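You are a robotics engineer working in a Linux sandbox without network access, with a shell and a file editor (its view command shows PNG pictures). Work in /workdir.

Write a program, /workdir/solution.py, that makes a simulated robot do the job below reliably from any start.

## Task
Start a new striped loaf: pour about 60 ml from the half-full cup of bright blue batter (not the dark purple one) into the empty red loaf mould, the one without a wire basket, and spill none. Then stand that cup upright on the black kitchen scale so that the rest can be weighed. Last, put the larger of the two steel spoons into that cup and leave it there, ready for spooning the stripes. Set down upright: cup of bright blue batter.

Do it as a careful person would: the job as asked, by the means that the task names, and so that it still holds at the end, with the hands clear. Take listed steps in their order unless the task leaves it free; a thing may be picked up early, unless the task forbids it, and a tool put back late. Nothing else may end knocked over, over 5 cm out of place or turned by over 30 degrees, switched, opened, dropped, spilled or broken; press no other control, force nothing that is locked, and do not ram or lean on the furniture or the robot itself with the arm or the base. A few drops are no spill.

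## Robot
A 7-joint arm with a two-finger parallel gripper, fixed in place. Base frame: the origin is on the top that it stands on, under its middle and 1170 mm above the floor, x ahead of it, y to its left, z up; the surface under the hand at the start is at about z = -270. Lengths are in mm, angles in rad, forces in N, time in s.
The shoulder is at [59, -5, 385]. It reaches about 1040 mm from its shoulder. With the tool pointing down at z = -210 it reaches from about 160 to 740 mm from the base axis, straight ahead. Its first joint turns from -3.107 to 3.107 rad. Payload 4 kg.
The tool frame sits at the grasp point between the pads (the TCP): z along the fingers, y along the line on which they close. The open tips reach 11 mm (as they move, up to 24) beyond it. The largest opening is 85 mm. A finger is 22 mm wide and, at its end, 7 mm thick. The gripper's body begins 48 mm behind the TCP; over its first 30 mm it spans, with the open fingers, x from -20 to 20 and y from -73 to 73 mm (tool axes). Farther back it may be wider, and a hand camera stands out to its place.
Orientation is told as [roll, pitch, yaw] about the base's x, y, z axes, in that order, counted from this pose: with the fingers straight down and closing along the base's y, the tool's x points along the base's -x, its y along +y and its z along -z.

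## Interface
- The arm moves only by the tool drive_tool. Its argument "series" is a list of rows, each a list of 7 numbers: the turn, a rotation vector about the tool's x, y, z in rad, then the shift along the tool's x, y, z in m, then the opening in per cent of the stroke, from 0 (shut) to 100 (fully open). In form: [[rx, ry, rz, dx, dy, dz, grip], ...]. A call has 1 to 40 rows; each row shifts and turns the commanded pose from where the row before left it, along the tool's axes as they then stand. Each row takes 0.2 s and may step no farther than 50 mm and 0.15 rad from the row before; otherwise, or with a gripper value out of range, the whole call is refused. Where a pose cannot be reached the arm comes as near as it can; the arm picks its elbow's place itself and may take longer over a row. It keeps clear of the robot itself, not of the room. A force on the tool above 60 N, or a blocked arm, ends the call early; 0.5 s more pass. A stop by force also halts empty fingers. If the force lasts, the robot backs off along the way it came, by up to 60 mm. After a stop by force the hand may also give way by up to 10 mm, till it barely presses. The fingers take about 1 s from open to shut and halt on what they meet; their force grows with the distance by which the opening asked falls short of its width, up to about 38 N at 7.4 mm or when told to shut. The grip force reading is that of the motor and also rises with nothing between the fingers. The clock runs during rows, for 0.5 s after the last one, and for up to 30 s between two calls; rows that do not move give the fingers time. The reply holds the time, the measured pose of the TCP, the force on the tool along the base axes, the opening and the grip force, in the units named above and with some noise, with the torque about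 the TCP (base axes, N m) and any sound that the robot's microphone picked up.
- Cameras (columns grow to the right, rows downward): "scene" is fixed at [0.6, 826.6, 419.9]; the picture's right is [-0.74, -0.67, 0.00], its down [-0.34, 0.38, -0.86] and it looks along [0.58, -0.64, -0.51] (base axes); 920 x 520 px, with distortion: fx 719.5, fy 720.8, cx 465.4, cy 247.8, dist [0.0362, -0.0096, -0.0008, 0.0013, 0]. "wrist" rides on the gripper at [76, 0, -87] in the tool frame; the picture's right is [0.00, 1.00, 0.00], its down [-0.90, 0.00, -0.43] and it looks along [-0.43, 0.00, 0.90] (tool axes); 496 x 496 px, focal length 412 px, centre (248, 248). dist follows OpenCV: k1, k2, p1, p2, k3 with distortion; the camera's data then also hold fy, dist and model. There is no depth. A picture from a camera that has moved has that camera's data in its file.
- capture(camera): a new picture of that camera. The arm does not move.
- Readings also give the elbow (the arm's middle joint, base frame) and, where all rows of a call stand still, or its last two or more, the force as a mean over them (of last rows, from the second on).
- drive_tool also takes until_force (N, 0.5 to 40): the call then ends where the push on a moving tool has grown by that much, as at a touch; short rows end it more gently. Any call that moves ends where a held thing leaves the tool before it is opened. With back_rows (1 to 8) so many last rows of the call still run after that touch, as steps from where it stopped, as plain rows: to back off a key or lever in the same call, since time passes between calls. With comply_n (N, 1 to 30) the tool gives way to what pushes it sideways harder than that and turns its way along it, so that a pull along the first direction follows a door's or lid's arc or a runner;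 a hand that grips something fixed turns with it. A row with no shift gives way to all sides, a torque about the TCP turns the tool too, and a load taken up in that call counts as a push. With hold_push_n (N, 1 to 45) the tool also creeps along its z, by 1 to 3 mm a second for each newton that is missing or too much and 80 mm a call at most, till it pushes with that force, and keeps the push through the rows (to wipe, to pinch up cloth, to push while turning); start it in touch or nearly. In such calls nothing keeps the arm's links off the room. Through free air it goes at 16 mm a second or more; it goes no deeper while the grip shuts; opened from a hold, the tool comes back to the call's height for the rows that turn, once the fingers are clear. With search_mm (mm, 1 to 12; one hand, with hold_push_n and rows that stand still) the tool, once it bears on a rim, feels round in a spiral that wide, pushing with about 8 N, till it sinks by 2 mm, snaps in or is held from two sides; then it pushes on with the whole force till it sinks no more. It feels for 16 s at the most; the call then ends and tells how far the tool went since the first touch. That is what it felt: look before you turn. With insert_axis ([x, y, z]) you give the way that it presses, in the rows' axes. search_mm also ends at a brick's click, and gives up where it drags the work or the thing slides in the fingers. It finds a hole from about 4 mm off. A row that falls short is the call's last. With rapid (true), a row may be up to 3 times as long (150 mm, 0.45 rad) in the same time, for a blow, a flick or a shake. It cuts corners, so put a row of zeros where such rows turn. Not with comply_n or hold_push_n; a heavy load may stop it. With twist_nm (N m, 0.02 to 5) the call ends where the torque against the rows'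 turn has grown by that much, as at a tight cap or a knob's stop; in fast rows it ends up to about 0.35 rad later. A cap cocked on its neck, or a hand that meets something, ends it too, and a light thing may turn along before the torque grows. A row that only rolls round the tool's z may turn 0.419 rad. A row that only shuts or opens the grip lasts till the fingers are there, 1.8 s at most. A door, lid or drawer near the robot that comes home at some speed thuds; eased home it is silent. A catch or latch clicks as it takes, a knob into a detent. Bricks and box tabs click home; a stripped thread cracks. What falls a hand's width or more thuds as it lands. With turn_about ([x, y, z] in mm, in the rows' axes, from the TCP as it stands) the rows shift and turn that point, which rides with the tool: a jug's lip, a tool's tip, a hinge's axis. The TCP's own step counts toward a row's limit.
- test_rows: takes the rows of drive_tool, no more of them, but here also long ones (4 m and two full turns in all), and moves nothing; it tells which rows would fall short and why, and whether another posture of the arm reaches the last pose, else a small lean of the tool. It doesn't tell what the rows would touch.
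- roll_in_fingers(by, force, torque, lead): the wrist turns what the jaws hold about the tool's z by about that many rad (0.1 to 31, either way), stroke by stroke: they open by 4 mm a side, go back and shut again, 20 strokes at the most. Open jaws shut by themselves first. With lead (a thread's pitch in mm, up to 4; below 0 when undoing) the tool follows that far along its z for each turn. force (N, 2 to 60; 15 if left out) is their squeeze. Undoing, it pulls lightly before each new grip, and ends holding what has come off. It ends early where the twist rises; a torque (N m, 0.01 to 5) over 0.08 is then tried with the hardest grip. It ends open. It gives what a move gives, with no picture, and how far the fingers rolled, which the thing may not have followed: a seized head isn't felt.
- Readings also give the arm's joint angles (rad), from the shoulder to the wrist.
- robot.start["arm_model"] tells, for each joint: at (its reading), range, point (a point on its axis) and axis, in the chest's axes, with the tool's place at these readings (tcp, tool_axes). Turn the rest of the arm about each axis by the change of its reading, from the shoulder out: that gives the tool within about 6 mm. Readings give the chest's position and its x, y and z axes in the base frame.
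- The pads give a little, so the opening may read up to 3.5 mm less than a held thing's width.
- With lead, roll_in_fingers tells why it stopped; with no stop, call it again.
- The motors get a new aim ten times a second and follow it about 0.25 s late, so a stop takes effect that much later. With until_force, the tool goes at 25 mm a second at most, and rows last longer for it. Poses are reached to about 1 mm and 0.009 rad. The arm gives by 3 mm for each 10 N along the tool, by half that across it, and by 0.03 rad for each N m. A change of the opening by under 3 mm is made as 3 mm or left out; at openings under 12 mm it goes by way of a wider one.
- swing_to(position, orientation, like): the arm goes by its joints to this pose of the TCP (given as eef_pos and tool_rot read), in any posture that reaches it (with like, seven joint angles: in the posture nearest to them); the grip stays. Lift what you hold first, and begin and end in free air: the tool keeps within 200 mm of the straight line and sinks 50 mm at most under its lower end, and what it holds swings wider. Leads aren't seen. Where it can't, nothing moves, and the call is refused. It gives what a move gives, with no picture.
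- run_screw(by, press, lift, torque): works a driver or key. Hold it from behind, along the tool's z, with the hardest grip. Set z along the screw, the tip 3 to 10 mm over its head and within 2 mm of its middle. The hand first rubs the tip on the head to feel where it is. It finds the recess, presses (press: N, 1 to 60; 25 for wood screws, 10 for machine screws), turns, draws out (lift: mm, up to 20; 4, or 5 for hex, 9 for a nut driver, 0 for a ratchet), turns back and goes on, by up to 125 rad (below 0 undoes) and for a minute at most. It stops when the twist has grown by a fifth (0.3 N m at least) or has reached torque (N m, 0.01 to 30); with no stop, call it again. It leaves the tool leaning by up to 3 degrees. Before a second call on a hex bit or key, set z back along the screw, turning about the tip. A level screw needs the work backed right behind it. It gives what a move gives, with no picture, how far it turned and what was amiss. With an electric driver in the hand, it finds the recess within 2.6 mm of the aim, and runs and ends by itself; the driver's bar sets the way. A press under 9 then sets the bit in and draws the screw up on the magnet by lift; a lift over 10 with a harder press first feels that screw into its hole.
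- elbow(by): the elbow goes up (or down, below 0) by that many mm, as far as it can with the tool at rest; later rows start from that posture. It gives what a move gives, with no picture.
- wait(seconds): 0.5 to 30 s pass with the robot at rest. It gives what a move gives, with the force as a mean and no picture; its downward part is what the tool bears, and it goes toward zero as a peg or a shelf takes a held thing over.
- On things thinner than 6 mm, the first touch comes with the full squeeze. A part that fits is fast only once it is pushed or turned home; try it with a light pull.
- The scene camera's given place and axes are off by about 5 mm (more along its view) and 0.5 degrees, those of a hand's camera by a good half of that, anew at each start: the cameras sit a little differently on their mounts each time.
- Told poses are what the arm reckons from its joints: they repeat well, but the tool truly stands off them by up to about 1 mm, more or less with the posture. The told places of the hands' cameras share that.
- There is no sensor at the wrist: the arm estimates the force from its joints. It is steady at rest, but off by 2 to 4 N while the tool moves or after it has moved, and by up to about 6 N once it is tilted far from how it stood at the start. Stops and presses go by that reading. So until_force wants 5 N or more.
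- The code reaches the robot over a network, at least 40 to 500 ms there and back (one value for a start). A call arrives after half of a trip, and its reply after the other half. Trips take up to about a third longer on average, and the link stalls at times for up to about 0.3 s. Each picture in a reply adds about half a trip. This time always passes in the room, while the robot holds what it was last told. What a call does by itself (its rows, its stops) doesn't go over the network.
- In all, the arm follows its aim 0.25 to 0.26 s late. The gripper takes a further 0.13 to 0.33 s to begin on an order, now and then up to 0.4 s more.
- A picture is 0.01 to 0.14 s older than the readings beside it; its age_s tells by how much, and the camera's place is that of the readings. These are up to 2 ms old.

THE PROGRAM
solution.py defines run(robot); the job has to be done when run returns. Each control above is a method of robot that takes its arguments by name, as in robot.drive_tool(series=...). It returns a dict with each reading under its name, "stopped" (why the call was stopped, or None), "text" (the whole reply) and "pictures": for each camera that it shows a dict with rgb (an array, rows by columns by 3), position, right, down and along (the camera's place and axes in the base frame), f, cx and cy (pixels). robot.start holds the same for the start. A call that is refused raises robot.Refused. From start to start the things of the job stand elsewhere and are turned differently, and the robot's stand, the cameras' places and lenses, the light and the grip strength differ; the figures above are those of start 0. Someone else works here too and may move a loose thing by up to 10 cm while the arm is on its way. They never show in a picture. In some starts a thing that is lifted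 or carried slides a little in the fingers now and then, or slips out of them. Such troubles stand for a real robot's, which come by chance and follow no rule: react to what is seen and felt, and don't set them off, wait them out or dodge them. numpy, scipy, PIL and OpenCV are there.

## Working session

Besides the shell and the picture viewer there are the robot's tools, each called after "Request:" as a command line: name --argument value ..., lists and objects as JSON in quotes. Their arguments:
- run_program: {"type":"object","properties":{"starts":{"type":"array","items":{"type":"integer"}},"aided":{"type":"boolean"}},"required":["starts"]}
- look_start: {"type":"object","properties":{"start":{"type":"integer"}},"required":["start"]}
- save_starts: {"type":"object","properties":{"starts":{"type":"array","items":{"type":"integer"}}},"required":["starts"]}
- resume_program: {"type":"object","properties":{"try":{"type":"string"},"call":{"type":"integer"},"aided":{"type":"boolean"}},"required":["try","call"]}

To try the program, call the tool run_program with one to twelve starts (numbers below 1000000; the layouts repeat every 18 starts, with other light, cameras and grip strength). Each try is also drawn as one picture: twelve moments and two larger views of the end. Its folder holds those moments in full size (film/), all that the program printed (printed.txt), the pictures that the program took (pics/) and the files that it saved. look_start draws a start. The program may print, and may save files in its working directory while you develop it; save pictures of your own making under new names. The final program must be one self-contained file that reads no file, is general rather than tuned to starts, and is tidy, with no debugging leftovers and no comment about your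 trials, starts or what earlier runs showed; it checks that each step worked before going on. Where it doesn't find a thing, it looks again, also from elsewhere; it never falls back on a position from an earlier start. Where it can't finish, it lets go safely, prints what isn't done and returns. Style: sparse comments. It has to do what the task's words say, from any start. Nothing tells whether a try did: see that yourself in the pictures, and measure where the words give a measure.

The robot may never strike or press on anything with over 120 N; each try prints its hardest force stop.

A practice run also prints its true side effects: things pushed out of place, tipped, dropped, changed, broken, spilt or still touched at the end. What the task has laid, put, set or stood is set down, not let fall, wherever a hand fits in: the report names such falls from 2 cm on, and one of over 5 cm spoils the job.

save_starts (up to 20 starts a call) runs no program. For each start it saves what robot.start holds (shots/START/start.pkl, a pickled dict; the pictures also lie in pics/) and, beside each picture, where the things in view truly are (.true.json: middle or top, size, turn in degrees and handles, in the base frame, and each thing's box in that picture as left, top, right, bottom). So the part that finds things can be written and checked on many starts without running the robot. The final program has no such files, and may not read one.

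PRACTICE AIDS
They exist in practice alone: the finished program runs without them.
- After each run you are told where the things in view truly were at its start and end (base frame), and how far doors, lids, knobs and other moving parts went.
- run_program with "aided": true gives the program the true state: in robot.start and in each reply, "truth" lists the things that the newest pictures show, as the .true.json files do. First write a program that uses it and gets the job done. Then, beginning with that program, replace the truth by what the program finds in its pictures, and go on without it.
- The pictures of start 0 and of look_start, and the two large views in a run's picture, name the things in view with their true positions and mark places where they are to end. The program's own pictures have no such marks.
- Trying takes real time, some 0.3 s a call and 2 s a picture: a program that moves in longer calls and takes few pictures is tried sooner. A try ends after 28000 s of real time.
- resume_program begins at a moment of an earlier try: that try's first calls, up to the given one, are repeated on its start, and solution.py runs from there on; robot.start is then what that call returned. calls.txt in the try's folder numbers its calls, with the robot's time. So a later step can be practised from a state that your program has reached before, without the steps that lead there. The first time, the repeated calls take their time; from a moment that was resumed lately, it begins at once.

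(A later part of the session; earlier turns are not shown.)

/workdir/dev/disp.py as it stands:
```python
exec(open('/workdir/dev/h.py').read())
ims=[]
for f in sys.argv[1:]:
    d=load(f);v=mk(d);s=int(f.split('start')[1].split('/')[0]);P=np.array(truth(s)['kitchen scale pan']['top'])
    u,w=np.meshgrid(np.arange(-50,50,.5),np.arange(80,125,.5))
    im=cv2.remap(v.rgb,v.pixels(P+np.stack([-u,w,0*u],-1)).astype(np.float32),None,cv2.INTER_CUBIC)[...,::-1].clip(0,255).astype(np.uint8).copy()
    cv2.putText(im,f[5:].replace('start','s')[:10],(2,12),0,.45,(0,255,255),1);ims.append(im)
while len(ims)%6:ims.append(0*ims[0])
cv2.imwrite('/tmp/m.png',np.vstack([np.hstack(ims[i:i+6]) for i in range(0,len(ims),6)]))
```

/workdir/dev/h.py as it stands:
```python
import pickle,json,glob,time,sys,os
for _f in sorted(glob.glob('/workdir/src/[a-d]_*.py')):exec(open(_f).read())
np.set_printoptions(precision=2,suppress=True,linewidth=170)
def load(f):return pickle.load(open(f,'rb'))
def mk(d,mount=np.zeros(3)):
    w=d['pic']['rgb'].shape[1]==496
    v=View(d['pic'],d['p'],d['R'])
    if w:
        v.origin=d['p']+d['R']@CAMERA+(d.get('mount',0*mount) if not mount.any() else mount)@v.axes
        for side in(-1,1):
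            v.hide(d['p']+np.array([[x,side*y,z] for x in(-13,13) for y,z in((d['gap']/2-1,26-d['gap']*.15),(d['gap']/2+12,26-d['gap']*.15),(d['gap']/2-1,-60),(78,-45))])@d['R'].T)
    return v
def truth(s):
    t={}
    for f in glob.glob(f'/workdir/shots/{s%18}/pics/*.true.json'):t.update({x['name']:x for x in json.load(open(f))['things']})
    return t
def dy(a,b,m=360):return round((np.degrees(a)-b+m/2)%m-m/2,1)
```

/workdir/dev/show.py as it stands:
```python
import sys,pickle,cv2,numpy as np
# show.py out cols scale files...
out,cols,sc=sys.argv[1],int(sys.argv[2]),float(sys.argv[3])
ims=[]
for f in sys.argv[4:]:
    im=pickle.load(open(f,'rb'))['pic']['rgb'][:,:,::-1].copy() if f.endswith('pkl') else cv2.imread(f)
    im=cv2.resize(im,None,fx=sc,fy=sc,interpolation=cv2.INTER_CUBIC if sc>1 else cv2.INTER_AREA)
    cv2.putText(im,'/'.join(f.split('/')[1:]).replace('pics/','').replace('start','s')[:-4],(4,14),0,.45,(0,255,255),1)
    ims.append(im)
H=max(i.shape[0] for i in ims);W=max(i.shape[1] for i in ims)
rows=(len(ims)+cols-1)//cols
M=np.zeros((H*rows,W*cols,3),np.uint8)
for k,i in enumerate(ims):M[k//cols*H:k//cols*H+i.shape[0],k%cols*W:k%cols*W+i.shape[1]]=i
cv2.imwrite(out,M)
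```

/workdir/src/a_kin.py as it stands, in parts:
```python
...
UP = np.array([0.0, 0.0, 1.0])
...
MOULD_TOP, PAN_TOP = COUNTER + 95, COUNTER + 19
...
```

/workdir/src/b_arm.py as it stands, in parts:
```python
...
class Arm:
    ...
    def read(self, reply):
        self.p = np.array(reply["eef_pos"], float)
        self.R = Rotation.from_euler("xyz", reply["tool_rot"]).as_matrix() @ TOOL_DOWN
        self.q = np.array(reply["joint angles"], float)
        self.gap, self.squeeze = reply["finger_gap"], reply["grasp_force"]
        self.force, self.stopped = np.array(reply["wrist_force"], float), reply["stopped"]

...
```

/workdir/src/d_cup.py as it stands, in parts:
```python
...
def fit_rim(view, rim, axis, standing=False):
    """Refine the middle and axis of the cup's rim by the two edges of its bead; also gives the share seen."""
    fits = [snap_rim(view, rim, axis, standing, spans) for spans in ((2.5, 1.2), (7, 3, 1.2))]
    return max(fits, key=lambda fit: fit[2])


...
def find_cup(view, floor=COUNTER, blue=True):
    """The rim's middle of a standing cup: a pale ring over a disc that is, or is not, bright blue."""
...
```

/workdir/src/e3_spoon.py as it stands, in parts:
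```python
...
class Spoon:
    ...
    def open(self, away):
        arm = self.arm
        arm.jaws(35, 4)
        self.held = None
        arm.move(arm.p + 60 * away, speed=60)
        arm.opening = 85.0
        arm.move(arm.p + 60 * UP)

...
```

```bash
cd /workdir && for s in 0 3 10 20 22 24 26 29 30 34; do echo "== $s: $(cat runs/022_start$s/printed.txt | tr '\n' '|')"; grep -E '^# (handle_score|plan|find_spoon|fit_spoon)' runs/022_start$s/moves.txt | cut -c3- | tr '\n' ';'; echo; done; python3 dev/disp.py runs/022_start*/*pour_and_weigh.locate_w.pkl
```

```text
== 0: V0 213.5|Trying again: the fingers missed the spoon.|done|
find_spoon [686. 528.] -2.72 0.59;fit_spoon [ 685.8  525.5 -270. ] [   0.2   -0.  -154.7] 0.45;plan 0.0 0 [ 400.  480. -270.] 0 0.0 [180.  46.];fit_spoon [ 690.1  527.2 -269.9] [   8.2   -0.1 -153.4] 0.61;find_spoon [408. 484.] -2.72 0.61;fit_spoon [ 409.2  481.8 -270. ] [   2.   -0. -155.] 0.54;plan 0.0 1 [ 400.  480. -270.] -150 0.0 [ 0. 90.];fit_spoon [ 409.5  485.1 -270. ] [   0.6   -0.  -154.8] 0.7;handle_score 0.31;find_spoon [362. 416.] -2.78 0.59;fit_spoon [ 363.9  413.2 -269.7] [  14.4   -0.  -158.8] 0.58;plan 0.0 1 [ 400.  480. -270.] -146 0.0 [ 0. 90.];fit_spoon [ 365.5  417.8 -269.6] [   8.3    0.1 -159.7] 0.6;find_spoon [400. 464.] 1.13 0.65;fit_spoon [ 401.6  466.4 -270. ] [ 3.6  0.  64.5] 0.54;plan 0.0 1 [ 400.  480. -270.] -10 -42.0 [ 0. 45.];fit_spoon [ 399.7  465.8 -269.6] [14.8 -0.1 65.5] 0.64;fit_spoon [ 399.7  481.  -262.2] [ 6.7  0.7 56.6] 0.62;fit_spoon [458.8 153.3 -25. ] [ 16.4  62.4 146.2] 0.7;handle_score 0.59;
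== 3: V0 212.6|done|
find_spoon [634. 548.] 0.37 0.7;fit_spoon [ 626.9  547.4 -269.6] [16.5 -0.2 22.3] 0.46;plan 0.0 1 [ 400.  480. -270.] 32 -42.0 [ 0. 45.];fit_spoon [ 633.3  546.7 -269.6] [-3.8 -0.1 20.1] 0.69;fit_spoon [ 399.   477.8 -261.4] [-3.6 -0.2 54.6] 0.67;fit_spoon [461.1 152.6 -26.1] [ -2.   63.9 142.6] 0.66;handle_score 0.64;
== 10: V0 209.8|done|
find_spoon [594. 506.] 0.21 0.6;fit_spoon [ 592.7  503.6 -270. ] [-4.1  0.  12.1] 0.51;plan 0.0 1 [ 400.  480. -270.] 43 -42.0 [ 0. 45.];fit_spoon [ 592.2  501.9 -270. ] [-2.6  0.  12.6] 0.73;fit_spoon [ 400.4  479.4 -261.8] [-1.5 -0.4 54.6] 0.75;fit_spoon [461.6 154.4 -24.3] [ -0.3  65.9 142.5] 0.67;handle_score 0.59;
== 20: V0 209.8|done|
find_spoon [658. 524.] 0.28 0.65;fit_spoon [ 656.9  522.  -269.9] [ 6.4 -0.  16.3] 0.35;plan 0.0 1 [ 400.  480. -270.] 38 -42.0 [ 0. 45.];fit_spoon [ 656.3  519.9 -269.9] [-4.7 -0.  15.8] 0.65;fit_spoon [ 400.5  479.1 -261.3] [-2.2 -0.9 54.8] 0.71;fit_spoon [459.6 160.6 -27.5] [ -2.5  63.6 143.2] 0.68;handle_score 0.56;
== 22: V0 215.4|Trying again: the spoon has turned in the fingers.|done|
find_spoon [594. 546.] -0.23 0.68;fit_spoon [ 593.6  545.7 -270. ] [  4.8  -0.  -12.5] 0.44;plan 24.0 1 [ 400.  480. -270.] 43 0.0 [24. 58.];fit_spoon [ 590.1  543.9 -269.9] [ -6.4  -0.  -13.2] 0.67;find_spoon [402. 484.] 0.44 0.64;fit_spoon [ 401.1  484.  -269.8] [10.9  0.  24.8] 0.35;plan 0.0 1 [ 400.  480. -270.] 30 -42.0 [ 0. 45.];fit_spoon [ 399.3  484.8 -269.5] [14.6 -0.1 25.2] 0.67;handle_score 0.44;
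== 24: V0 211.6|done|
find_spoon [586. 510.] 2.79 0.55;fit_spoon [ 584.8  509.3 -270. ] [ -5.1  -0.  159.9] 0.48;plan 24.0 0.5 [ 400.  480. -270.] -65 0.0 [204.  70.];fit_spoon [ 584.9  508.9 -270. ] [ -1.    0.  160.4] 0.6;find_spoon [402. 484.] 1.69 0.78;fit_spoon [ 403.7  485.  -270. ] [-5.  -0.1 95.7] 0.58;plan 0.0 1 [ 400.  480. -270.] -41 -42.0 [ 0. 45.];fit_spoon [ 403.6  482.4 -270. ] [-1.6 -0.  95.7] 0.62;fit_spoon [ 398.8  476.7 -261.4] [-3.4 -1.2 54.1] 0.71;fit_spoon [461.6 156.  -26.9] [ -4.2  63.9 140.6] 0.65;handle_score 0.65;
== 26: V0 213.5|Trying again: the cup is no longer where it stood.|done|
find_spoon [448. 564.] 2.95 0.66;fit_spoon [ 446.5  564.1 -270. ] [ -4.7   0.  169.5] 0.49;plan 0.0 0.5 [ 400.  480. -270.] -57 0.0 [180.  70.];fit_spoon [ 447.   563.9 -270. ] [ -2.1  -0.  169.5] 0.58;find_spoon [400. 480.] 1.97 0.77;fit_spoon [ 400.7  480.  -270. ] [ -4.8  -0.  112.5] 0.47;plan 0.0 1 [ 400.  480. -270.] -58 -42.0 [ 0. 45.];fit_spoon [ 400.2  479.8 -269.9] [  4.1   0.  112.5] 0.55;fit_spoon [ 398.6  477.1 -261.9] [-0.6 -0.8 54.2] 0.63;fit_spoon [413.8 209.7 -27.4] [  0.6  64.6 151.4] 0.73;handle_score 0.39;find_spoon [396. 476.] 0.96 0.67;fit_spoon [ 400.3  478.6 -270. ] [ 1.   0.  54.6] 0.47;plan 0.0 1 [ 400.  480. -270.] 0 -42.0 [ 0. 45.];fit_spoon [ 400.3  478.1 -270. ] [-1.6 -0.  53.7] 0.58;fit_spoon [ 399.6  479.  -262.4] [ 2.1 -0.5 55.3] 0.7;fit_spoon [412.  209.9 -25.2] [ 11.3  62.  155.5] 0.61;handle_score 0.59;
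== 29: V0 212.6|done|
find_spoon [392. 518.] 0.0 0.67;fit_spoon [ 388.6  515.6 -270. ] [-3.2 -0.  -1. ] 0.5;plan 0.0 1 [ 400.  480. -270.] 56 -42.0 [ 0. 45.];fit_spoon [ 388.7  515.6 -270. ] [-3.4 -0.  -1.1] 0.65;fit_spoon [ 400.5  479.4 -261.8] [-2.2 -1.1 54.5] 0.7;fit_spoon [395.  141.8 -26.6] [ -2.7  64.4 116.5] 0.75;handle_score 0.65;
== 30: V0 212.6|done|
find_spoon [542. 536.] -0.02 0.63;fit_spoon [ 539.2  538.  -269.5] [17.5 -0.3  0.9] 0.55;plan 0.0 1 [ 400.  480. -270.] 54 -42.0 [ 0. 45.];fit_spoon [ 541.5  534.2 -269.5] [-3.8 -0.1 -1.8] 0.71;fit_spoon [ 459.7  502.  -261.6] [-10.1  -0.7  32.1] 0.66;fit_spoon [429.7 136.8 -28.2] [ -6.   67.2 100.9] 0.68;handle_score 0.69;
== 34: V0 215.4|done|
find_spoon [660. 510.] -2.83 0.58;fit_spoon [ 661.1  507.8 -270. ] [   2.6   -0.  -161.3] 0.45;plan 0.0 0.5 [ 340.  480. -270.] -69 0.0 [180.  58.];fit_spoon [ 663.2  511.  -270. ] [   1.6   -0.  -161.1] 0.68;find_spoon [340. 482.] 2.27 0.77;fit_spoon [ 341.5  481.  -269.9] [ -6.6  -0.  129.6] 0.49;plan 0.0 1 [ 400.  480. -270.] -75 -42.0 [ 0. 45.];fit_spoon [ 343.3  483.8 -269.7] [-11.7  -0.2 128. ] 0.55;fit_spoon [ 400.2  485.5 -263.6] [ 0.2  0.7 55.7] 0.38;fit_spoon [413.3 151.7 -21.8] [  4.7  64.8 143.6] 0.63;handle_score 0.59;
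```

View /tmp/m.png

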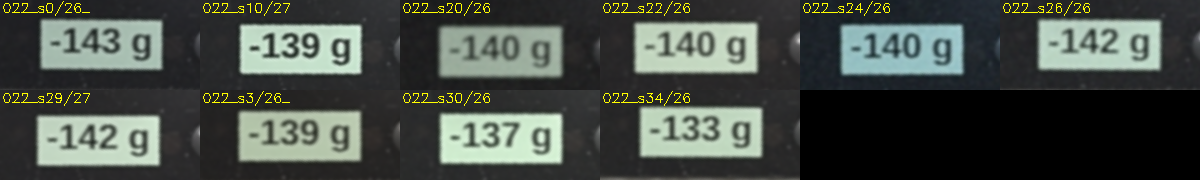

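```bash
cd /workdir && sed -n '28,110p' runs/022_start10/moves.txt | cut -c1-220
```

```text
35.5 pour_and_weigh.take [ 401.2  364.8 -175.9] q[ 1.47  1.89  0.07  1.4  -1.36 -1.15 -0.18] F[-0.2 -2.6  3.8] gap 85.1 0.1  
# 08_pour_and_weigh.take_w
37.4 pour_and_weigh.take [ 445.1  367.  -193.7] q[ 1.4   1.94  0.12  1.3  -1.33 -1.1  -0.13] F[ 1.7 -1.3  3.4] gap 85.1 0.0  
# 09_pour_and_weigh.take_w
40.0 pour_and_weigh.take [ 495.8  369.8 -214.2] q[ 1.31  1.99  0.18  1.17 -1.29 -1.03 -0.07] F[ 0.3 -2.7  2.8] gap 85.1 0.0  
# 10_pour_and_weigh.take_w
41.0 pour_and_weigh.take [ 495.3  368.9 -213. ] q[ 1.31  1.99  0.18  1.18 -1.29 -1.03 -0.08] F[-0.2 -1.3  2.2] gap 85.1 0.0  
43.0 take.jaws [ 495.1  369.1 -212.5] q[ 1.3   1.98  0.18  1.18 -1.28 -1.03 -0.07] F[-0.5 -3.   5.7] gap 76.3 24.3  
# 11_take.check_w
# track_rim [39.34  0.84 -8.89] [ 0.91  0.01 -0.41] 0.95
45.5 pour_and_weigh.take [ 495.1  368.3 -198.5] q[ 1.31  1.95  0.18  1.24 -1.27 -1.04 -0.1 ] F[ 0.3 -2.  -0.7] gap 76.3 25.4  
# 12_take.check_w
# track_rim [38.36  1.48 -8.03] [ 0.91  0.03 -0.41] 0.97
48.3 bring_to_mould.carry [493.5 367.4 -78.3] q[ 1.32  1.64  0.19  1.63 -1.18 -1.01 -0.17] F[ 0.8 -2.1 -0.4] gap 76.3 26.0  
49.5 carry.raise_elbow [493.7 367.5 -78.8] q[ 1.21  1.63  0.06  1.62 -1.11 -1.14 -0.1 ] F[-0.1 -3.4 -0.4] gap 76.3 25.6  
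# 13_bring_to_mould.SPY_w
# 14_bring_to_mould.SPY_s
54.1 bring_to_mould.carry [695.4 260.6 -79. ] q[ 0.86  1.64  0.23  1.36 -1.06 -0.87  0.05] F[-0.4 -1.   0.6] gap 76.3 25.4  
55.3 carry.raise_elbow [695.3 260.5 -79. ] q[ 0.74  1.63  0.06  1.35 -0.97 -1.    0.15] F[-0.1 -0.8 -1. ] gap 76.3 25.2  
# 15_bring_to_mould.SPY_w
# 16_bring_to_mould.SPY_s
58.4 bring_to_mould.carry [695.6 256.4 -80.2] q[ 0.59  1.64  0.23  1.57 -0.14 -1.18 -0.24] F[ 0.3 -1.3 -0.4] gap 76.3 25.1  
59.6 carry.raise_elbow [695.8 256.3 -79.5] q[ 0.51  1.63  0.14  1.57 -0.09 -1.19 -0.13] F[ 0.9 -1.8  1.1] gap 76.3 25.5  
62.2 bring_to_mould.carry [698.2 252.6 -79.9] q[ 0.33  1.66  0.37  1.4   0.63 -1.28 -0.33] F[-1.2 -4.2  0.4] gap 76.3 25.7  
63.6 carry.raise_elbow [698.5 253.4 -79.1] q[ 0.14  1.63  0.1   1.39  0.79 -1.12 -0.13] F[-0.1 -2.7  0.8] gap 76.3 25.7  
# 17_bring_to_mould.SPY_w
# 18_bring_to_mould.SPY_s
# 19_bring_to_mould.check_w
# track_rim [38.27  1.41 -8.21] [ 0.91  0.03 -0.41] 0.93
68.6 pour.tilt [725.3 255.1 -72. ] q[ 0.38  1.55  0.39  1.4   0.69 -1.02  0.51] F[ 0.6 -2.   0. ] gap 76.3 25.1  
# 20_pour.check_w
# track_rim [38.06  1.15 -7.86] [ 0.91  0.03 -0.41] 0.88
73.2 pour.tilt [714.  282.7 -88.9] q[ 0.56  1.8   0.59  1.34  0.25 -1.35  1.3 ] F[-0.1 -2.4  0.6] gap 76.3 25.8  
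79.8 pour.wait [713.7 283.1 -88.6] q[ 0.56  1.8   0.59  1.34  0.25 -1.35  1.3 ] F[ 0.3 -1.9 -0.6] gap 76.3 24.8  
86.0 pour.tilt [699.1 251.5 -78.9] q[ 0.12  1.63  0.09  1.38  0.83 -1.11 -0.14] F[-1.4 -3.3 -0.4] gap 76.3 24.4  
91.6 pour.wait [699.1 251.7 -79.3] q[ 0.13  1.63  0.09  1.37  0.83 -1.11 -0.14] F[-1.5 -3.2  0. ] gap 76.3 24.6  
94.5 stand.carry [695.5 256.3 -78.9] q[ 0.32  1.63 -0.13  1.57 -0.05 -1.2   0.17] F[ 0.5 -1.9  0.6] gap 76.3 25.2  
95.5 carry.raise_elbow [695.8 256.1 -78.8] q[ 0.32  1.63 -0.13  1.57 -0.05 -1.2   0.17] F[ 0.4 -1.9  0.5] gap 76.3 25.3  
98.3 stand.carry [695.8 261.1 -79.3] q[ 0.52  1.7  -0.37  1.26 -0.83 -1.28  0.44] F[1.9 0.9 1.8] gap 76.3 25.0  
99.6 carry.raise_elbow [696.  261.  -78.9] q[ 0.64  1.66 -0.16  1.26 -0.98 -1.15  0.33] F[-0.5 -0.5  0.4] gap 76.3 25.4  
# 21_stand.check_w
# track_rim [38.12  1.58 -8.13] [ 0.91  0.03 -0.42] 0.92
# 22_stand.SPY_w
# 23_stand.SPY_s
105.4 stand.carry [416.3 189.  -79.9] q[ 0.87  1.71 -0.43  1.6  -1.49 -1.58 -0.12] F[1.7 0.9 0.1] gap 76.3 24.6  
106.8 carry.raise_elbow [416.5 189.  -79.4] q[ 1.05  1.65 -0.2   1.61 -1.67 -1.32 -0.12] F[1.9 0.6 0. ] gap 76.3 24.9  
# 24_stand.SPY_w
# 25_stand.SPY_s
109.9 pour_and_weigh.stand [ 415.9  189.3 -170.8] q[ 1.07  1.86 -0.18  1.34 -1.67 -1.31 -0.04] F[ 0.9 -0.2  1.5] gap 75.6 23.0  
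# 26_stand.check_w
# track_rim [42.05  0.64 -6.48] [ 0.93  0.01 -0.36] 0.91
111.8 pour_and_weigh.stand [ 415.3  190.1 -187. ] q[ 1.1   1.94 -0.17  1.22 -1.7  -1.36 -0.04] F[-0.3 -0.6 -0.2] gap 75.6 22.7  
114.0 pour_and_weigh.stand [ 415.8  190.3 -194.1] q[ 1.11  1.96 -0.17  1.19 -1.7  -1.36 -0.03] F[ 0.9 -0.2  2.5] gap 75.6 22.9  
115.8 open.jaws [ 415.1  189.6 -195.2] q[ 1.11  1.96 -0.17  1.19 -1.7  -1.36 -0.03] F[ 0.2 -0.2  1.2] gap 85.1 0.1  
118.6 stand.open [ 345.9  245.4 -160.9] q[ 1.24  1.9  -0.29  1.19 -1.8  -1.48 -0.02] F[ 0.9 -2.3  1.9] gap 85.1 0.1  
120.4 stand.open [345.7 244.2 -50.9] q[ 1.2   1.64 -0.31  1.52 -1.83 -1.5  -0.1 ] F[ 1.4 -0.2  1.1] gap 85.1 0.0  
122.6 pour_and_weigh.locate [353.4 258.2 -19.5] q[ 1.27  1.34 -0.1   1.81 -1.87 -1.01 -0.02] F[0.9 1.7 1.3] gap 85.1 0.2  
124.8 pour_and_weigh.locate [322.1 248.7  28.7] q[ 1.32  1.04  0.09  2.1  -1.88 -0.53  0.04] F[0.3 2.8 1.6] gap 85.1 0.1  
# 27_pour_and_weigh.locate_w
# find_cup [ 427.54  182.01 -171.  ] 0.16
# find_cup [ 419.09  186.49 -152.  ] 0.63
127.3 work.AFTER_POUR [424.  258.2 -25.3] q[ 1.28  1.2   0.44  1.94 -1.99 -0.13  0.47] F[-0.5  1.2  1.2] gap 85.1 0.1  
129.5 work.AFTER_POUR [569.9 302.5 -12.9] q[ 1.29  1.39  0.84  1.78 -2.23  0.33  1.  ] F[0.  1.2 0.9] gap 85.1 0.0  
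# 28_work.AFTER_POUR_w
132.3 take.locate [540.  436.9 -20.1] q[ 1.25  1.32  0.42  1.44 -2.22 -0.29  1.  ] F[0.7 0.  2.1] gap 85.1 0.1  
134.8 take.locate [443.7 540.5  28.8] q[ 1.25  1.27  0.06  1.1  -2.38 -0.86  1.12] F[1.7 2.3 1.9] gap 85.1 0.1  
# 29_take.locate_w
# find_spoon [594. 506.] 0.21 0.6
# fit_spoon [ 592.7  503.6 -270. ] [-4.1  0.  12.1] 0.51
# plan 0.0 1 [ 400.  480. -270.] 43 -42.0 [ 0. 45.]
140.7 take.fetch [536.9 516.9 -18.9] q[ 1.15  1.4   0.04  1.2  -1.76 -0.72  0.75] F[ 0.2 -0.3  2.4] gap 85.1 0.1  
143.1 take.fetch [ 545.   493.3 -109.2] q[ 1.08  1.52  0.09  1.29 -1.2  -0.53  0.39] F[0.4 0.6 2.3] gap 85.1 0.0  
144.7 take.fetch [ 544.2  493.2 -199.4] q[ 1.07  1.74  0.09  1.06 -1.22 -0.53  0.41] F[0.5 0.3 2.5] gap 85.1 0.0  
# 30_take.fetch_w
# fit_spoon [ 592.2  501.9 -270. ] [-2.6  0.  12.6] 0.73
147.6 fetch.jaws [ 544.2  493.4 -199.1] q[ 1.07  1.74  0.09  1.06 -1.22 -0.53  0.41] F[0.5 0.4 2.4] gap 34.4 0.0  
149.2 take.fetch [ 544.3  491.4 -237. ] q[ 1.06  1.83  0.09  0.94 -1.25 -0.53  0.46] F[1.8 1.2 2.7] gap 34.4 0.2  
150.7 take.fetch [ 544.9  491.  -244.5] q[ 1.06  1.85  0.09  0.91 -1.26 -0.52  0.47] F[1.7 0.  2.8] gap 34.4 0.1  
152.9 fetch.jaws [ 544.8  491.  -244.6] q[ 1.06  1.85  0.09  0.91 -1.26 -0.52  0.47] F[ 1.7 -0.2  3.2] gap 10.4 40.9  
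153.9 take.fetch [ 544.7  491.2 -235.7] q[ 1.06  1.83  0.09  0.95 -1.25 -0.52  0.46] F[0.4 1.2 1.4] gap 10.4 40.6  
155.1 take.fetch [ 508.1  481.8 -236.3] q[ 1.08  1.8   0.09  1.15 -0.85 -0.58  0.11] F[-0.4  0.8  2.2] gap 10.4 39.8  
156.3 take.fetch [ 473.2  469.7 -236.5] q[ 1.06  1.78  0.06  1.31 -0.54 -0.72 -0.04] F[ 0.5 -0.3  1.4] gap 10.4 40.8  
157.6 take.fetch [ 438.   459.8 -236.7] q[ 1.05  1.78  0.05  1.44 -0.33 -0.84 -0.1 ] F[ 0.5 -0.9  0.3] gap 10.4 41.7  
```

```bash
cd /workdir && sed -n '88,140p' runs/022_start3/moves.txt | cut -c1-220; ls runs/022_start26/*.pkl | tail -14
```

```text
134.6 work.AFTER_POUR [559.6 420.9 -13. ] q[ 1.01  1.27  0.1   1.33 -2.13 -0.56  1.04] F[1.1 1.3 0.3] gap 85.2 0.2  
# 27_work.AFTER_POUR_w
136.4 take.locate [443.3 540.   27.4] q[ 1.24  1.28  0.03  1.09 -2.35 -0.89  1.11] F[-0.2  0.9  0.1] gap 85.2 0.1  
# 28_take.locate_w
# find_spoon [634. 548.] 0.37 0.7
# fit_spoon [ 626.9  547.4 -269.6] [16.5 -0.2 22.3] 0.46
# plan 0.0 1 [ 400.  480. -270.] 32 -42.0 [ 0. 45.]
143.3 take.fetch [568.4 544.9  -9.7] q[ 1.1   1.41  0.04  1.14 -1.64 -0.66  0.76] F[-0.9  1.1 -0.5] gap 85.2 0.1  
146.0 take.fetch [ 581.3  528.6 -109.3] q[ 1.    1.54  0.1   1.19 -0.96 -0.41  0.39] F[-0.8  2.5  0.3] gap 85.2 0.0  
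147.6 take.fetch [ 579.4  532.3 -194.1] q[ 1.02  1.76  0.14  0.94 -1.09 -0.39  0.47] F[-1.4  3.   3.3] gap 85.2 0.0  
# 29_take.fetch_w
# fit_spoon [ 633.3  546.7 -269.6] [-3.8 -0.1 20.1] 0.69
150.2 fetch.jaws [ 581.7  528.7 -198.7] q[ 1.01  1.76  0.14  0.94 -1.05 -0.38  0.44] F[-0.4  1.8 -1.5] gap 34.0 0.1  
151.7 take.fetch [ 587.7  529.5 -236.5] q[ 1.    1.89  0.14  0.74 -1.3  -0.38  0.66] F[-1.7  0.7 -1.8] gap 34.0 0.1  
153.1 take.fetch [ 586.6  530.4 -244.7] q[ 1.    1.91  0.13  0.69 -1.35 -0.39  0.72] F[ 1.3  2.7 -1.7] gap 34.0 0.0  
155.2 fetch.jaws [ 586.6  530.8 -244.4] q[ 1.    1.91  0.13  0.69 -1.35 -0.39  0.72] F[ 1.3  2.6 -1.4] gap 10.5 23.9  
156.2 take.fetch [ 586.5  530.  -236.5] q[ 1.01  1.89  0.13  0.74 -1.32 -0.39  0.68] F[ 1.   1.9 -0.4] gap 10.5 24.1  
158.4 take.fetch [ 538.8  510.3 -236.8] q[ 0.99  1.81  0.08  1.05 -0.63 -0.51  0.14] F[ 0.3  2.3 -1. ] gap 10.5 24.4  
160.3 take.fetch [ 496.7  492.8 -235.4] q[ 0.96  1.78  0.02  1.24 -0.37 -0.67  0.03] F[-0.2  0.2 -1.4] gap 10.5 23.9  
161.7 take.fetch [ 453.1  473.9 -236.2] q[ 0.96  1.78  0.    1.4  -0.23 -0.81 -0.01] F[-0.9  0.4 -1. ] gap 10.5 23.8  
163.0 take.fetch [ 413.2  457.2 -236.2] q[ 0.96  1.79  0.    1.51 -0.1  -0.95 -0.03] F[-0.1  1.8 -0.8] gap 10.5 24.2  
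164.1 take.fetch [ 371.7  440.  -236.3] q[ 0.98  1.81  0.03  1.61  0.   -1.07 -0.04] F[-0.1  1.8 -1.9] gap 10.5 24.2  
# 30_put_in_cup.check_w
# fit_spoon [ 399.   477.8 -261.4] [-3.6 -0.2 54.6] 0.67
167.2 put_spoon.put_in_cup [ 371.3  440.7 -126.2] q[ 0.96  1.56  0.02  1.91  0.01 -1.11 -0.03] F[-1.5  0.6 -2.2] gap 10.5 23.3  
170.3 put_spoon.put_in_cup [ 356.1  348.3 -105.2] q[ 1.06  1.37  0.43  2.    0.78 -0.78  0.07] F[-0.8  1.7 -2.5] gap 10.5 24.3  
173.8 put_spoon.put_in_cup [459.  154.6  25.6] q[ 1.19  1.17  0.86  2.07  1.64 -0.42  0.04] F[ 0.1  0.7 -1.4] gap 10.5 23.6  
# 31_put_in_cup.check_w
# fit_spoon [461.1 152.6 -26.1] [ -2.   63.9 142.6] 0.66
176.6 put_spoon.put_in_cup [455.9 157.6  -8.8] q[ 1.19  1.24  0.8   2.06  1.44 -0.38  0.17] F[1.1 0.4 0. ] gap 10.5 23.7  
# 32_put_in_cup.sight_cup_w
179.1 put_spoon.put_in_cup [450.  160.8 -66.3] q[ 1.21  1.41  0.77  2.    1.22 -0.42  0.27] F[ 1.2  0.2 -0.5] gap 10.5 24.1  
183.4 put_spoon.put_in_cup [ 446.5  164.7 -115.6] q[ 1.22  1.52  0.73  1.92  1.15 -0.41  0.25] F[1.8 0.3 0.4] gap 10.5 24.3  
185.4 open.jaws [ 446.7  164.3 -116. ] q[ 1.22  1.52  0.73  1.92  1.15 -0.42  0.25] F[ 0.3  0.7 -0.8] gap 35.5 0.1  
187.5 put_in_cup.open [428.9 177.9 -59.9] q[ 1.24  1.36  0.72  2.02  1.28 -0.35  0.19] F[ 1.6  0.6 -0.7] gap 35.5 0.3  
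189.2 put_in_cup.open [429.5 177.4  -0.3] q[ 1.24  1.19  0.74  2.09  1.52 -0.31  0.05] F[-0.4  0.8 -0.3] gap 85.2 0.0  
# 33_put_spoon.sight_cup_w
# handle_score 0.64
runs/022_start26/28_take.locate_w.pkl
runs/022_start26/29_take.fetch_w.pkl
runs/022_start26/30_take.locate_w.pkl
runs/022_start26/31_take.fetch_w.pkl
runs/022_start26/32_put_in_cup.check_w.pkl
runs/022_start26/33_put_in_cup.check_w.pkl
runs/022_start26/34_put_in_cup.sight_cup_w.pkl
runs/022_start26/35_put_spoon.locate_w.pkl
runs/022_start26/36_take.locate_w.pkl
runs/022_start26/37_take.fetch_w.pkl
runs/022_start26/38_put_in_cup.check_w.pkl
runs/022_start26/39_put_in_cup.check_w.pkl
runs/022_start26/40_put_in_cup.sight_cup_w.pkl
runs/022_start26/41_put_spoon.sight_cup_w.pkl
```

```bash
cd /workdir && sed -n '110,140p' runs/022_start10/moves.txt | cut -c1-200; for d in runs/02[012]_start*; do echo -n "$d "; grep -E 'jaws' $d/moves.txt | head -2 | sed -E 's/.*gap/gap/' | tr '\n' ' '; echo; done
```

```text
157.6 take.fetch [ 438.   459.8 -236.7] q[ 1.05  1.78  0.05  1.44 -0.33 -0.84 -0.1 ] F[ 0.5 -0.9  0.3] gap 10.4 41.7  
158.8 take.fetch [ 403.6  449.6 -236.4] q[ 1.04  1.8   0.06  1.54 -0.16 -0.96 -0.12] F[-0.3 -1.1  1.7] gap 10.4 40.6  
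160.2 take.fetch [ 372.2  439.7 -236.8] q[ 1.04  1.81  0.1   1.61 -0.02 -1.07 -0.14] F[ 0.5 -1.3  1.3] gap 10.4 40.7  
# 31_put_in_cup.check_w
# fit_spoon [ 400.4  479.4 -261.8] [-1.5 -0.4 54.6] 0.75
163.2 put_spoon.put_in_cup [ 372.   439.5 -125.9] q[ 1.05  1.56  0.1   1.92  0.01 -1.11 -0.14] F[-1.2 -2.8 -0.2] gap 10.4 40.6  
166.4 put_spoon.put_in_cup [ 360.2  347.9 -100.8] q[ 1.17  1.39  0.54  2.    0.82 -0.82 -0.08] F[-1.   1.7 -0.2] gap 10.4 40.5  
169.8 put_spoon.put_in_cup [458.  157.6  26.9] q[ 1.2   1.16  0.86  2.08  1.61 -0.41  0.07] F[0.  1.9 1.8] gap 10.4 41.1  
# 32_put_in_cup.check_w
# fit_spoon [461.6 154.4 -24.3] [ -0.3  65.9 142.5] 0.67
172.5 put_spoon.put_in_cup [452.4 160.4  -9.4] q[ 1.18  1.23  0.79  2.05  1.48 -0.4   0.15] F[0.4 3.1 0.7] gap 10.4 40.8  
# 33_put_in_cup.sight_cup_w
175.2 put_spoon.put_in_cup [450.  163.  -66.2] q[ 1.18  1.38  0.76  2.    1.25 -0.43  0.28] F[-0.6  1.7  1.3] gap 10.4 40.6  
179.8 put_spoon.put_in_cup [ 447.4  165.6 -114.7] q[ 1.19  1.5   0.73  1.92  1.17 -0.43  0.27] F[0.9 0.2 6. ] gap 10.4 41.1  
182.2 open.jaws [ 447.4  165.5 -114.9] q[ 1.19  1.5   0.73  1.92  1.17 -0.43  0.28] F[-0.1  1.2  2.4] gap 35.3 0.1  
184.4 put_in_cup.open [430.3 178.7 -59.9] q[ 1.22  1.35  0.73  2.02  1.3  -0.39  0.2 ] F[-1.   3.1  1.5] gap 35.3 0.0  
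186.1 put_in_cup.open [430.  178.6   0.8] q[ 1.22  1.18  0.73  2.09  1.52 -0.33  0.08] F[-1.4  2.6  0. ] gap 84.8 0.0  
# 34_put_spoon.sight_cup_w
# handle_score 0.59
runs/020_start10 gap 76.3 23.9   gap 85.1 0.1   
runs/020_start11 gap 77.3 14.9   gap 85.0 0.0   
runs/020_start12 gap 76.3 15.2   gap 85.2 0.0   
runs/020_start13 gap 77.1 9.4   gap 76.5 16.1   
runs/020_start15 gap 76.8 10.3   gap 85.2 0.1   
runs/020_start16 gap 77.1 16.9   gap 85.3 0.0   
runs/020_start17 gap 77.5 12.7   gap 85.1 0.1   
runs/020_start3 gap 76.8 13.3   gap 85.2 0.0   
runs/020_start5 gap 77.3 25.2   gap 85.1 0.0   
runs/020_start8 gap 76.8 20.0   gap 85.2 0.0   
runs/021_start0 gap 76.8 17.4   gap 85.1 0.0   
runs/021_start10 gap 76.3 24.6   gap 85.1 0.0   
runs/021_start13 gap 77.1 10.2   gap 85.1 0.1   
runs/021_start15 gap 77.2 11.0   gap 85.2 0.0   
runs/021_start3 gap 76.8 13.2   gap 85.2 0.1   
runs/021_start5 gap 77.3 25.1   gap 85.1 0.1   
runs/021_start7 gap 77.2 12.8   gap 85.3 0.0   
runs/021_start9 
runs/022_start0 gap 76.8 16.7   gap 85.1 0.1   
runs/022_start10 gap 76.3 24.3   gap 85.1 0.1   
runs/022_start20 gap 76.3 19.9   gap 85.1 0.1   
runs/022_start22 gap 77.9 12.5   gap 85.1 0.0   
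runs/022_start24 gap 78.0 11.8   gap 85.2 0.1   
runs/022_start26 gap 77.0 12.2   gap 85.3 0.0   
runs/022_start29 gap 77.7 11.5   gap 85.2 0.1   
runs/022_start3 gap 76.8 13.3   gap 85.2 0.0   
runs/022_start30 gap 76.0 14.9   gap 85.1 0.1   
runs/022_start34 gap 76.9 14.8   gap 85.1 0.0   
```

```bash
cd /workdir && ls runs/022_start10/*.pkl | tail -5; python3 dev/show.py /tmp/m.png 3 1 runs/022_start10/3[3-4]*sight*.pkl runs/022_start26/34*.pkl runs/022_start26/40*.pkl runs/022_start26/41*.pkl runs/022_start22/32*.pkl
```

```text
runs/022_start10/30_take.fetch_w.pkl
runs/022_start10/31_put_in_cup.check_w.pkl
runs/022_start10/32_put_in_cup.check_w.pkl
runs/022_start10/33_put_in_cup.sight_cup_w.pkl
runs/022_start10/34_put_spoon.sight_cup_w.pkl
```

View /tmp/m.png

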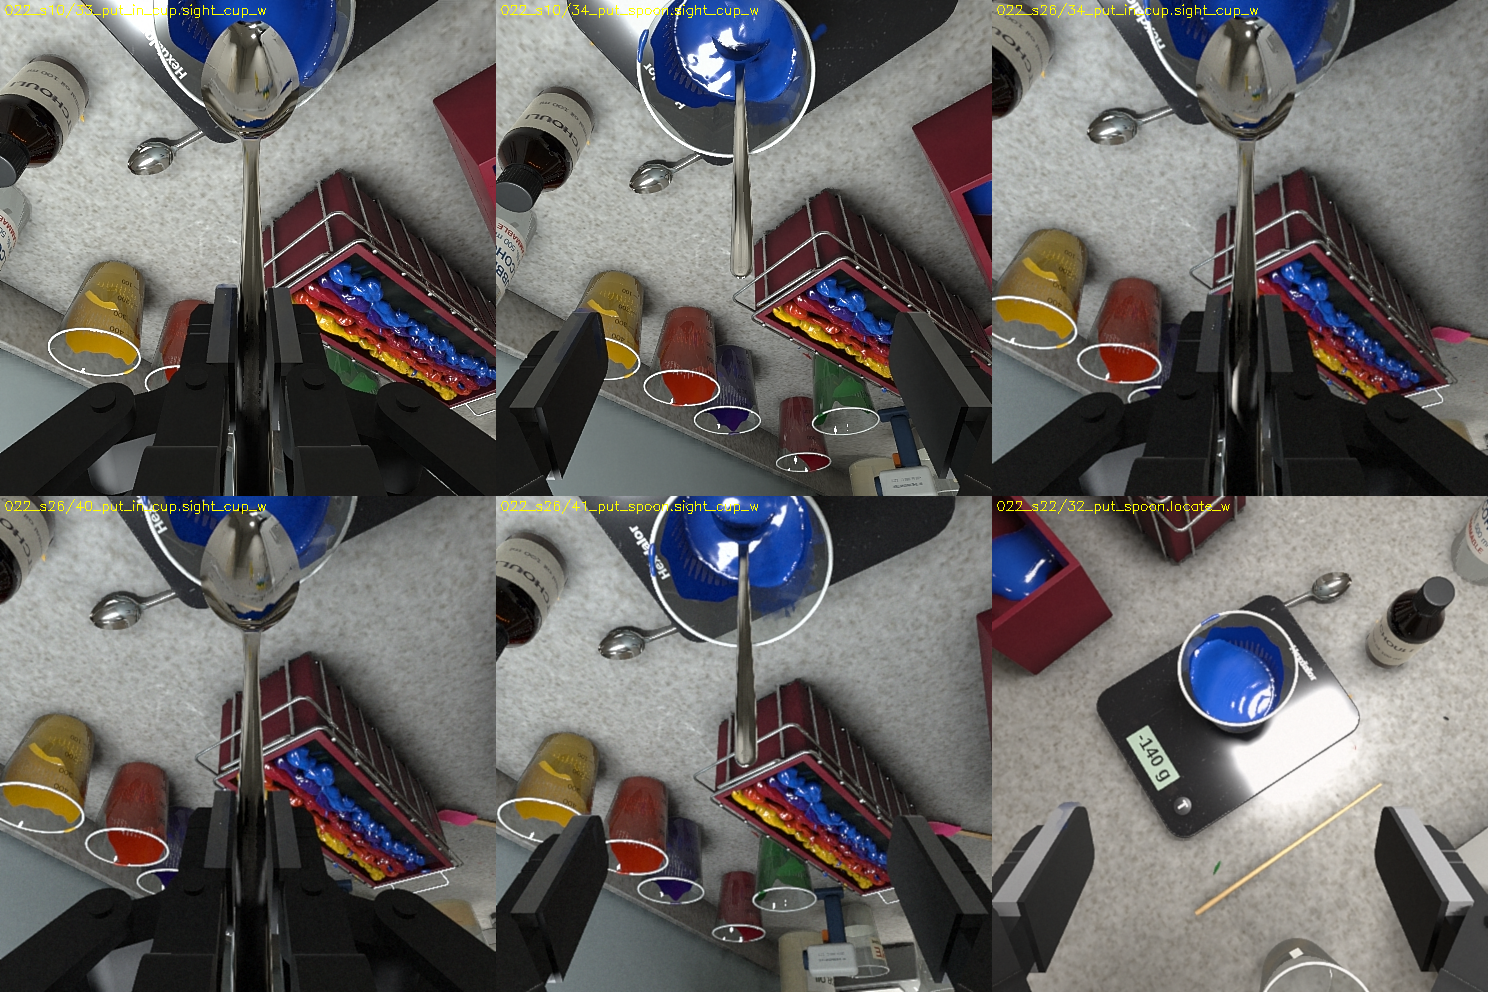

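```bash
cd /workdir && cat > dev/r1.py <<'E'
exec(open('/workdir/dev/h.py').read())
for s in (0,3,10,20,24,26,29,30,34):
    fs=sorted(glob.glob(f'runs/022_start{s}/*.pkl'))
    f0=[f for f in fs if 'pour_and_weigh.locate' in f][0]
    rim=find_cup(mk(load(f0)),PAN_TOP)[0]
    print(s,'located',rim)
    for f in fs:
        if 'sight_cup' in f:
            d=load(f);v=mk(d);r,_,seen=fit_rim(v,rim,UP,standing=True)
            t=[x for x in (d['truth'] or []) if 'bright blue' in x['name']]
            print('   ',f.split('/')[-1][:22],r-rim,round(seen,2),[(x.get('middle'),x.get('tilt')) for x in t])
E
python3 dev/r1.py; python3 - <<'E'
import pickle
d=pickle.load(open('/workdir/runs/022_start10/34_put_spoon.sight_cup_w.pkl','rb'))
for x in d['truth']:print(x)
E
```

```text
0 located [ 420.02  183.13 -152.  ]
    39_put_in_cup.sight_cu [1.18 2.21 0.  ] 0.51 []
    40_put_spoon.sight_cup [-1.41  3.57  0.  ] 0.89 []
3 located [ 421.28  183.24 -152.  ]
    32_put_in_cup.sight_cu [-1.27  0.34  0.  ] 0.43 []
    33_put_spoon.sight_cup [-1.13  0.36  0.  ] 0.89 []
10 located [ 419.09  186.49 -152.  ]
    33_put_in_cup.sight_cu [ 0.53 -1.3   0.  ] 0.64 []
    34_put_spoon.sight_cup [-4.85 -9.3   0.  ] 0.83 []
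20 located [ 419.43  189.43 -152.  ]
    32_put_in_cup.sight_cu [ 0.1  -0.97  0.  ] 0.57 []
    33_put_spoon.sight_cup [-0.34 -1.45  0.  ] 0.94 []
24 located [ 421.83  185.83 -152.  ]
    34_put_in_cup.sight_cu [-0.43 -0.99  0.  ] 0.63 []
    35_put_spoon.sight_cup [-0.3 -1.2  0. ] 0.92 []
26 located [ 370.28  234.07 -152.  ]
    34_put_in_cup.sight_cu [0.33 0.77 0.  ] 0.33 []
    40_put_in_cup.sight_cu [1.49 0.58 0.  ] 0.48 []
    41_put_spoon.sight_cup [0.93 0.68 0.  ] 0.72 []
29 located [ 372.71  186.51 -152.  ]
    33_put_in_cup.sight_cu [-2.14 -1.51  0.  ] 0.5 []
    34_put_spoon.sight_cup [-2.61 -2.21  0.  ] 0.87 []
30 located [ 420.54  188.02 -152.  ]
    32_put_in_cup.sight_cu [-1.36 -0.88  0.  ] 0.67 []
    33_put_spoon.sight_cup [-1.72 -0.57  0.  ] 0.93 []
34 located [ 368.38  179.83 -152.  ]
    34_put_in_cup.sight_cu [0.34 2.98 0.  ] 0.48 []
    35_put_spoon.sight_cup [0.63 2.79 0.  ] 0.9 []
{'name': 'cup of blue batter', 'centre': [414.0, 178.0, -201.0], 'size': [88.0, 86.0, 100.0], 'yaw': 143.0, 'tilt': 1, 'foot_top_z': [-252.0, -150.0]}
{'name': 'empty loaf mould', 'centre': [733.0, 296.0, -222.0], 'size': [308.0, 104.0, 95.0], 'yaw': -1.0, 'tilt': 0, 'foot_top_z': [-270.0, -175.0]}
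{'name': 'kitchen scale pan', 'top': [420.0, 182.0, -251.0], 'size': [146.0, 140.0], 'yaw': 180.0}
{'name': 'spoon', 'centre': [441.0, 167.0, -167.0], 'size': [189.0, 39.0, 18.0], 'yaw': 141.0, 'tilt': 60, 'foot_top_z': [-255.0, -80.0], 'handles': [[452.0, 159.0, -145.0]]}
{'name': 'lid', 'centre': [390.0, 20.0, -161.0], 'size': [26.0, 26.0, 16.0], 'yaw': 170.0, 'tilt': 0, 'foot_top_z': [-169.0, -153.0]}
{'name': 'kitchen scale', 'centre': [420.0, 200.0, -260.0], 'size': [170.0, 220.0, 18.0], 'yaw': 180.0, 'tilt': 1, 'foot_top_z': [-270.0, -250.0]}
{'name': 'bottle of patchouli oil', 'centre': [390.0, 20.0, -213.0], 'size': [48.0, 48.0, 113.0], 'yaw': 170.0, 'tilt': 0, 'foot_top_z': [-270.0, -157.0]}
{'name': 'kitchen scale tare button', 'centre': [365.0, 286.0, -251.0], 'handles': [[365.0, 286.0, -249.0]], 'moves': 'slides', 'axis': [0.01, 0.0, -1.0], 'now': -0.0, 'shut_open': [0.0, 2.0]}
{'name': 'teaspoon', 'centre': [485.0, 79.0, -263.0], 'size': [140.0, 29.0, 14.0], 'yaw': -100.0, 'tilt': 7, 'foot_top_z': [-272.0, -254.0], 'handles': [[489.0, 98.0, -263.0]]}
{'name': 'swirl stick', 'centre': [275.0, 220.0, -267.0], 'size': [220.0, 6.0, 6.0], 'yaw': -89.0, 'tilt': 0, 'foot_top_z': [-270.0, -264.0]}
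{'name': 'alcohol spray trigger', 'centre': [454.0, -150.0, -90.0], 'handles': [[460.0, -153.0, -96.0]], 'moves': 'turns', 'axis': [0.5, 0.87, 0.0], 'pivot': [450.0, -148.0, -68.0], 'now': -0.0, 'shut_open': [0.0, 20.0]}
{'name': 'empty mixing cup', 'centre': [175.0, 280.0, -220.0], 'size': [88.0, 86.0, 100.0], 'yaw': 180.0, 'tilt': 0, 'foot_top_z': [-270.0, -170.0]}
{'name': 'alcohol spray', 'centre': [428.0, -135.0, -158.0], 'size': [98.0, 70.0, 225.0], 'yaw': 150.0, 'tilt': 0, 'foot_top_z': [-270.0, -45.0]}
{'name': 'wire basket', 'centre': [752.0, 135.0, -213.0], 'size': [370.0, 118.0, 114.0], 'yaw': -169.0, 'tilt': 0, 'foot_top_z': [-270.0, -156.0], 'handles': [[914.0, 173.0, -157.0], [577.0, 107.0, -157.0]]}
{'name': 'rainbow soap loaf', 'centre': [750.0, 134.0, -218.0], 'corners': [[614.0, 64.0, -228.0], [903.0, 120.0, -228.0], [886.0, 205.0, -228.0], [597.0, 150.0, -228.0]], 'top_z': -169.0}
{'name': 'kitchen roll', 'centre': [280.0, -150.0, -155.0], 'size': [112.0, 112.0, 230.0], 'yaw': 180.0, 'tilt': 0, 'foot_top_z': [-270.0, -40.0]}
```

```bash
cd /workdir && python3 dev/show.py /tmp/m.png 6 0.62 $(for s in 0 3 22 29; do ls runs/022_start$s/*SPY_w.pkl | head -3;  ls runs/022_start$s/*pour.check_w.pkl; ls runs/022_start$s/*SPY_w.pkl | tail -2; done); python3 dev/show.py /tmp/m2.png 3 0.66 $(for s in 0 3 22; do ls runs/022_start$s/00_run_s.pkl; ls runs/022_start$s/*SPY_s.pkl | sed -n '3p;5p'; done)
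```

```text
(no output)
```

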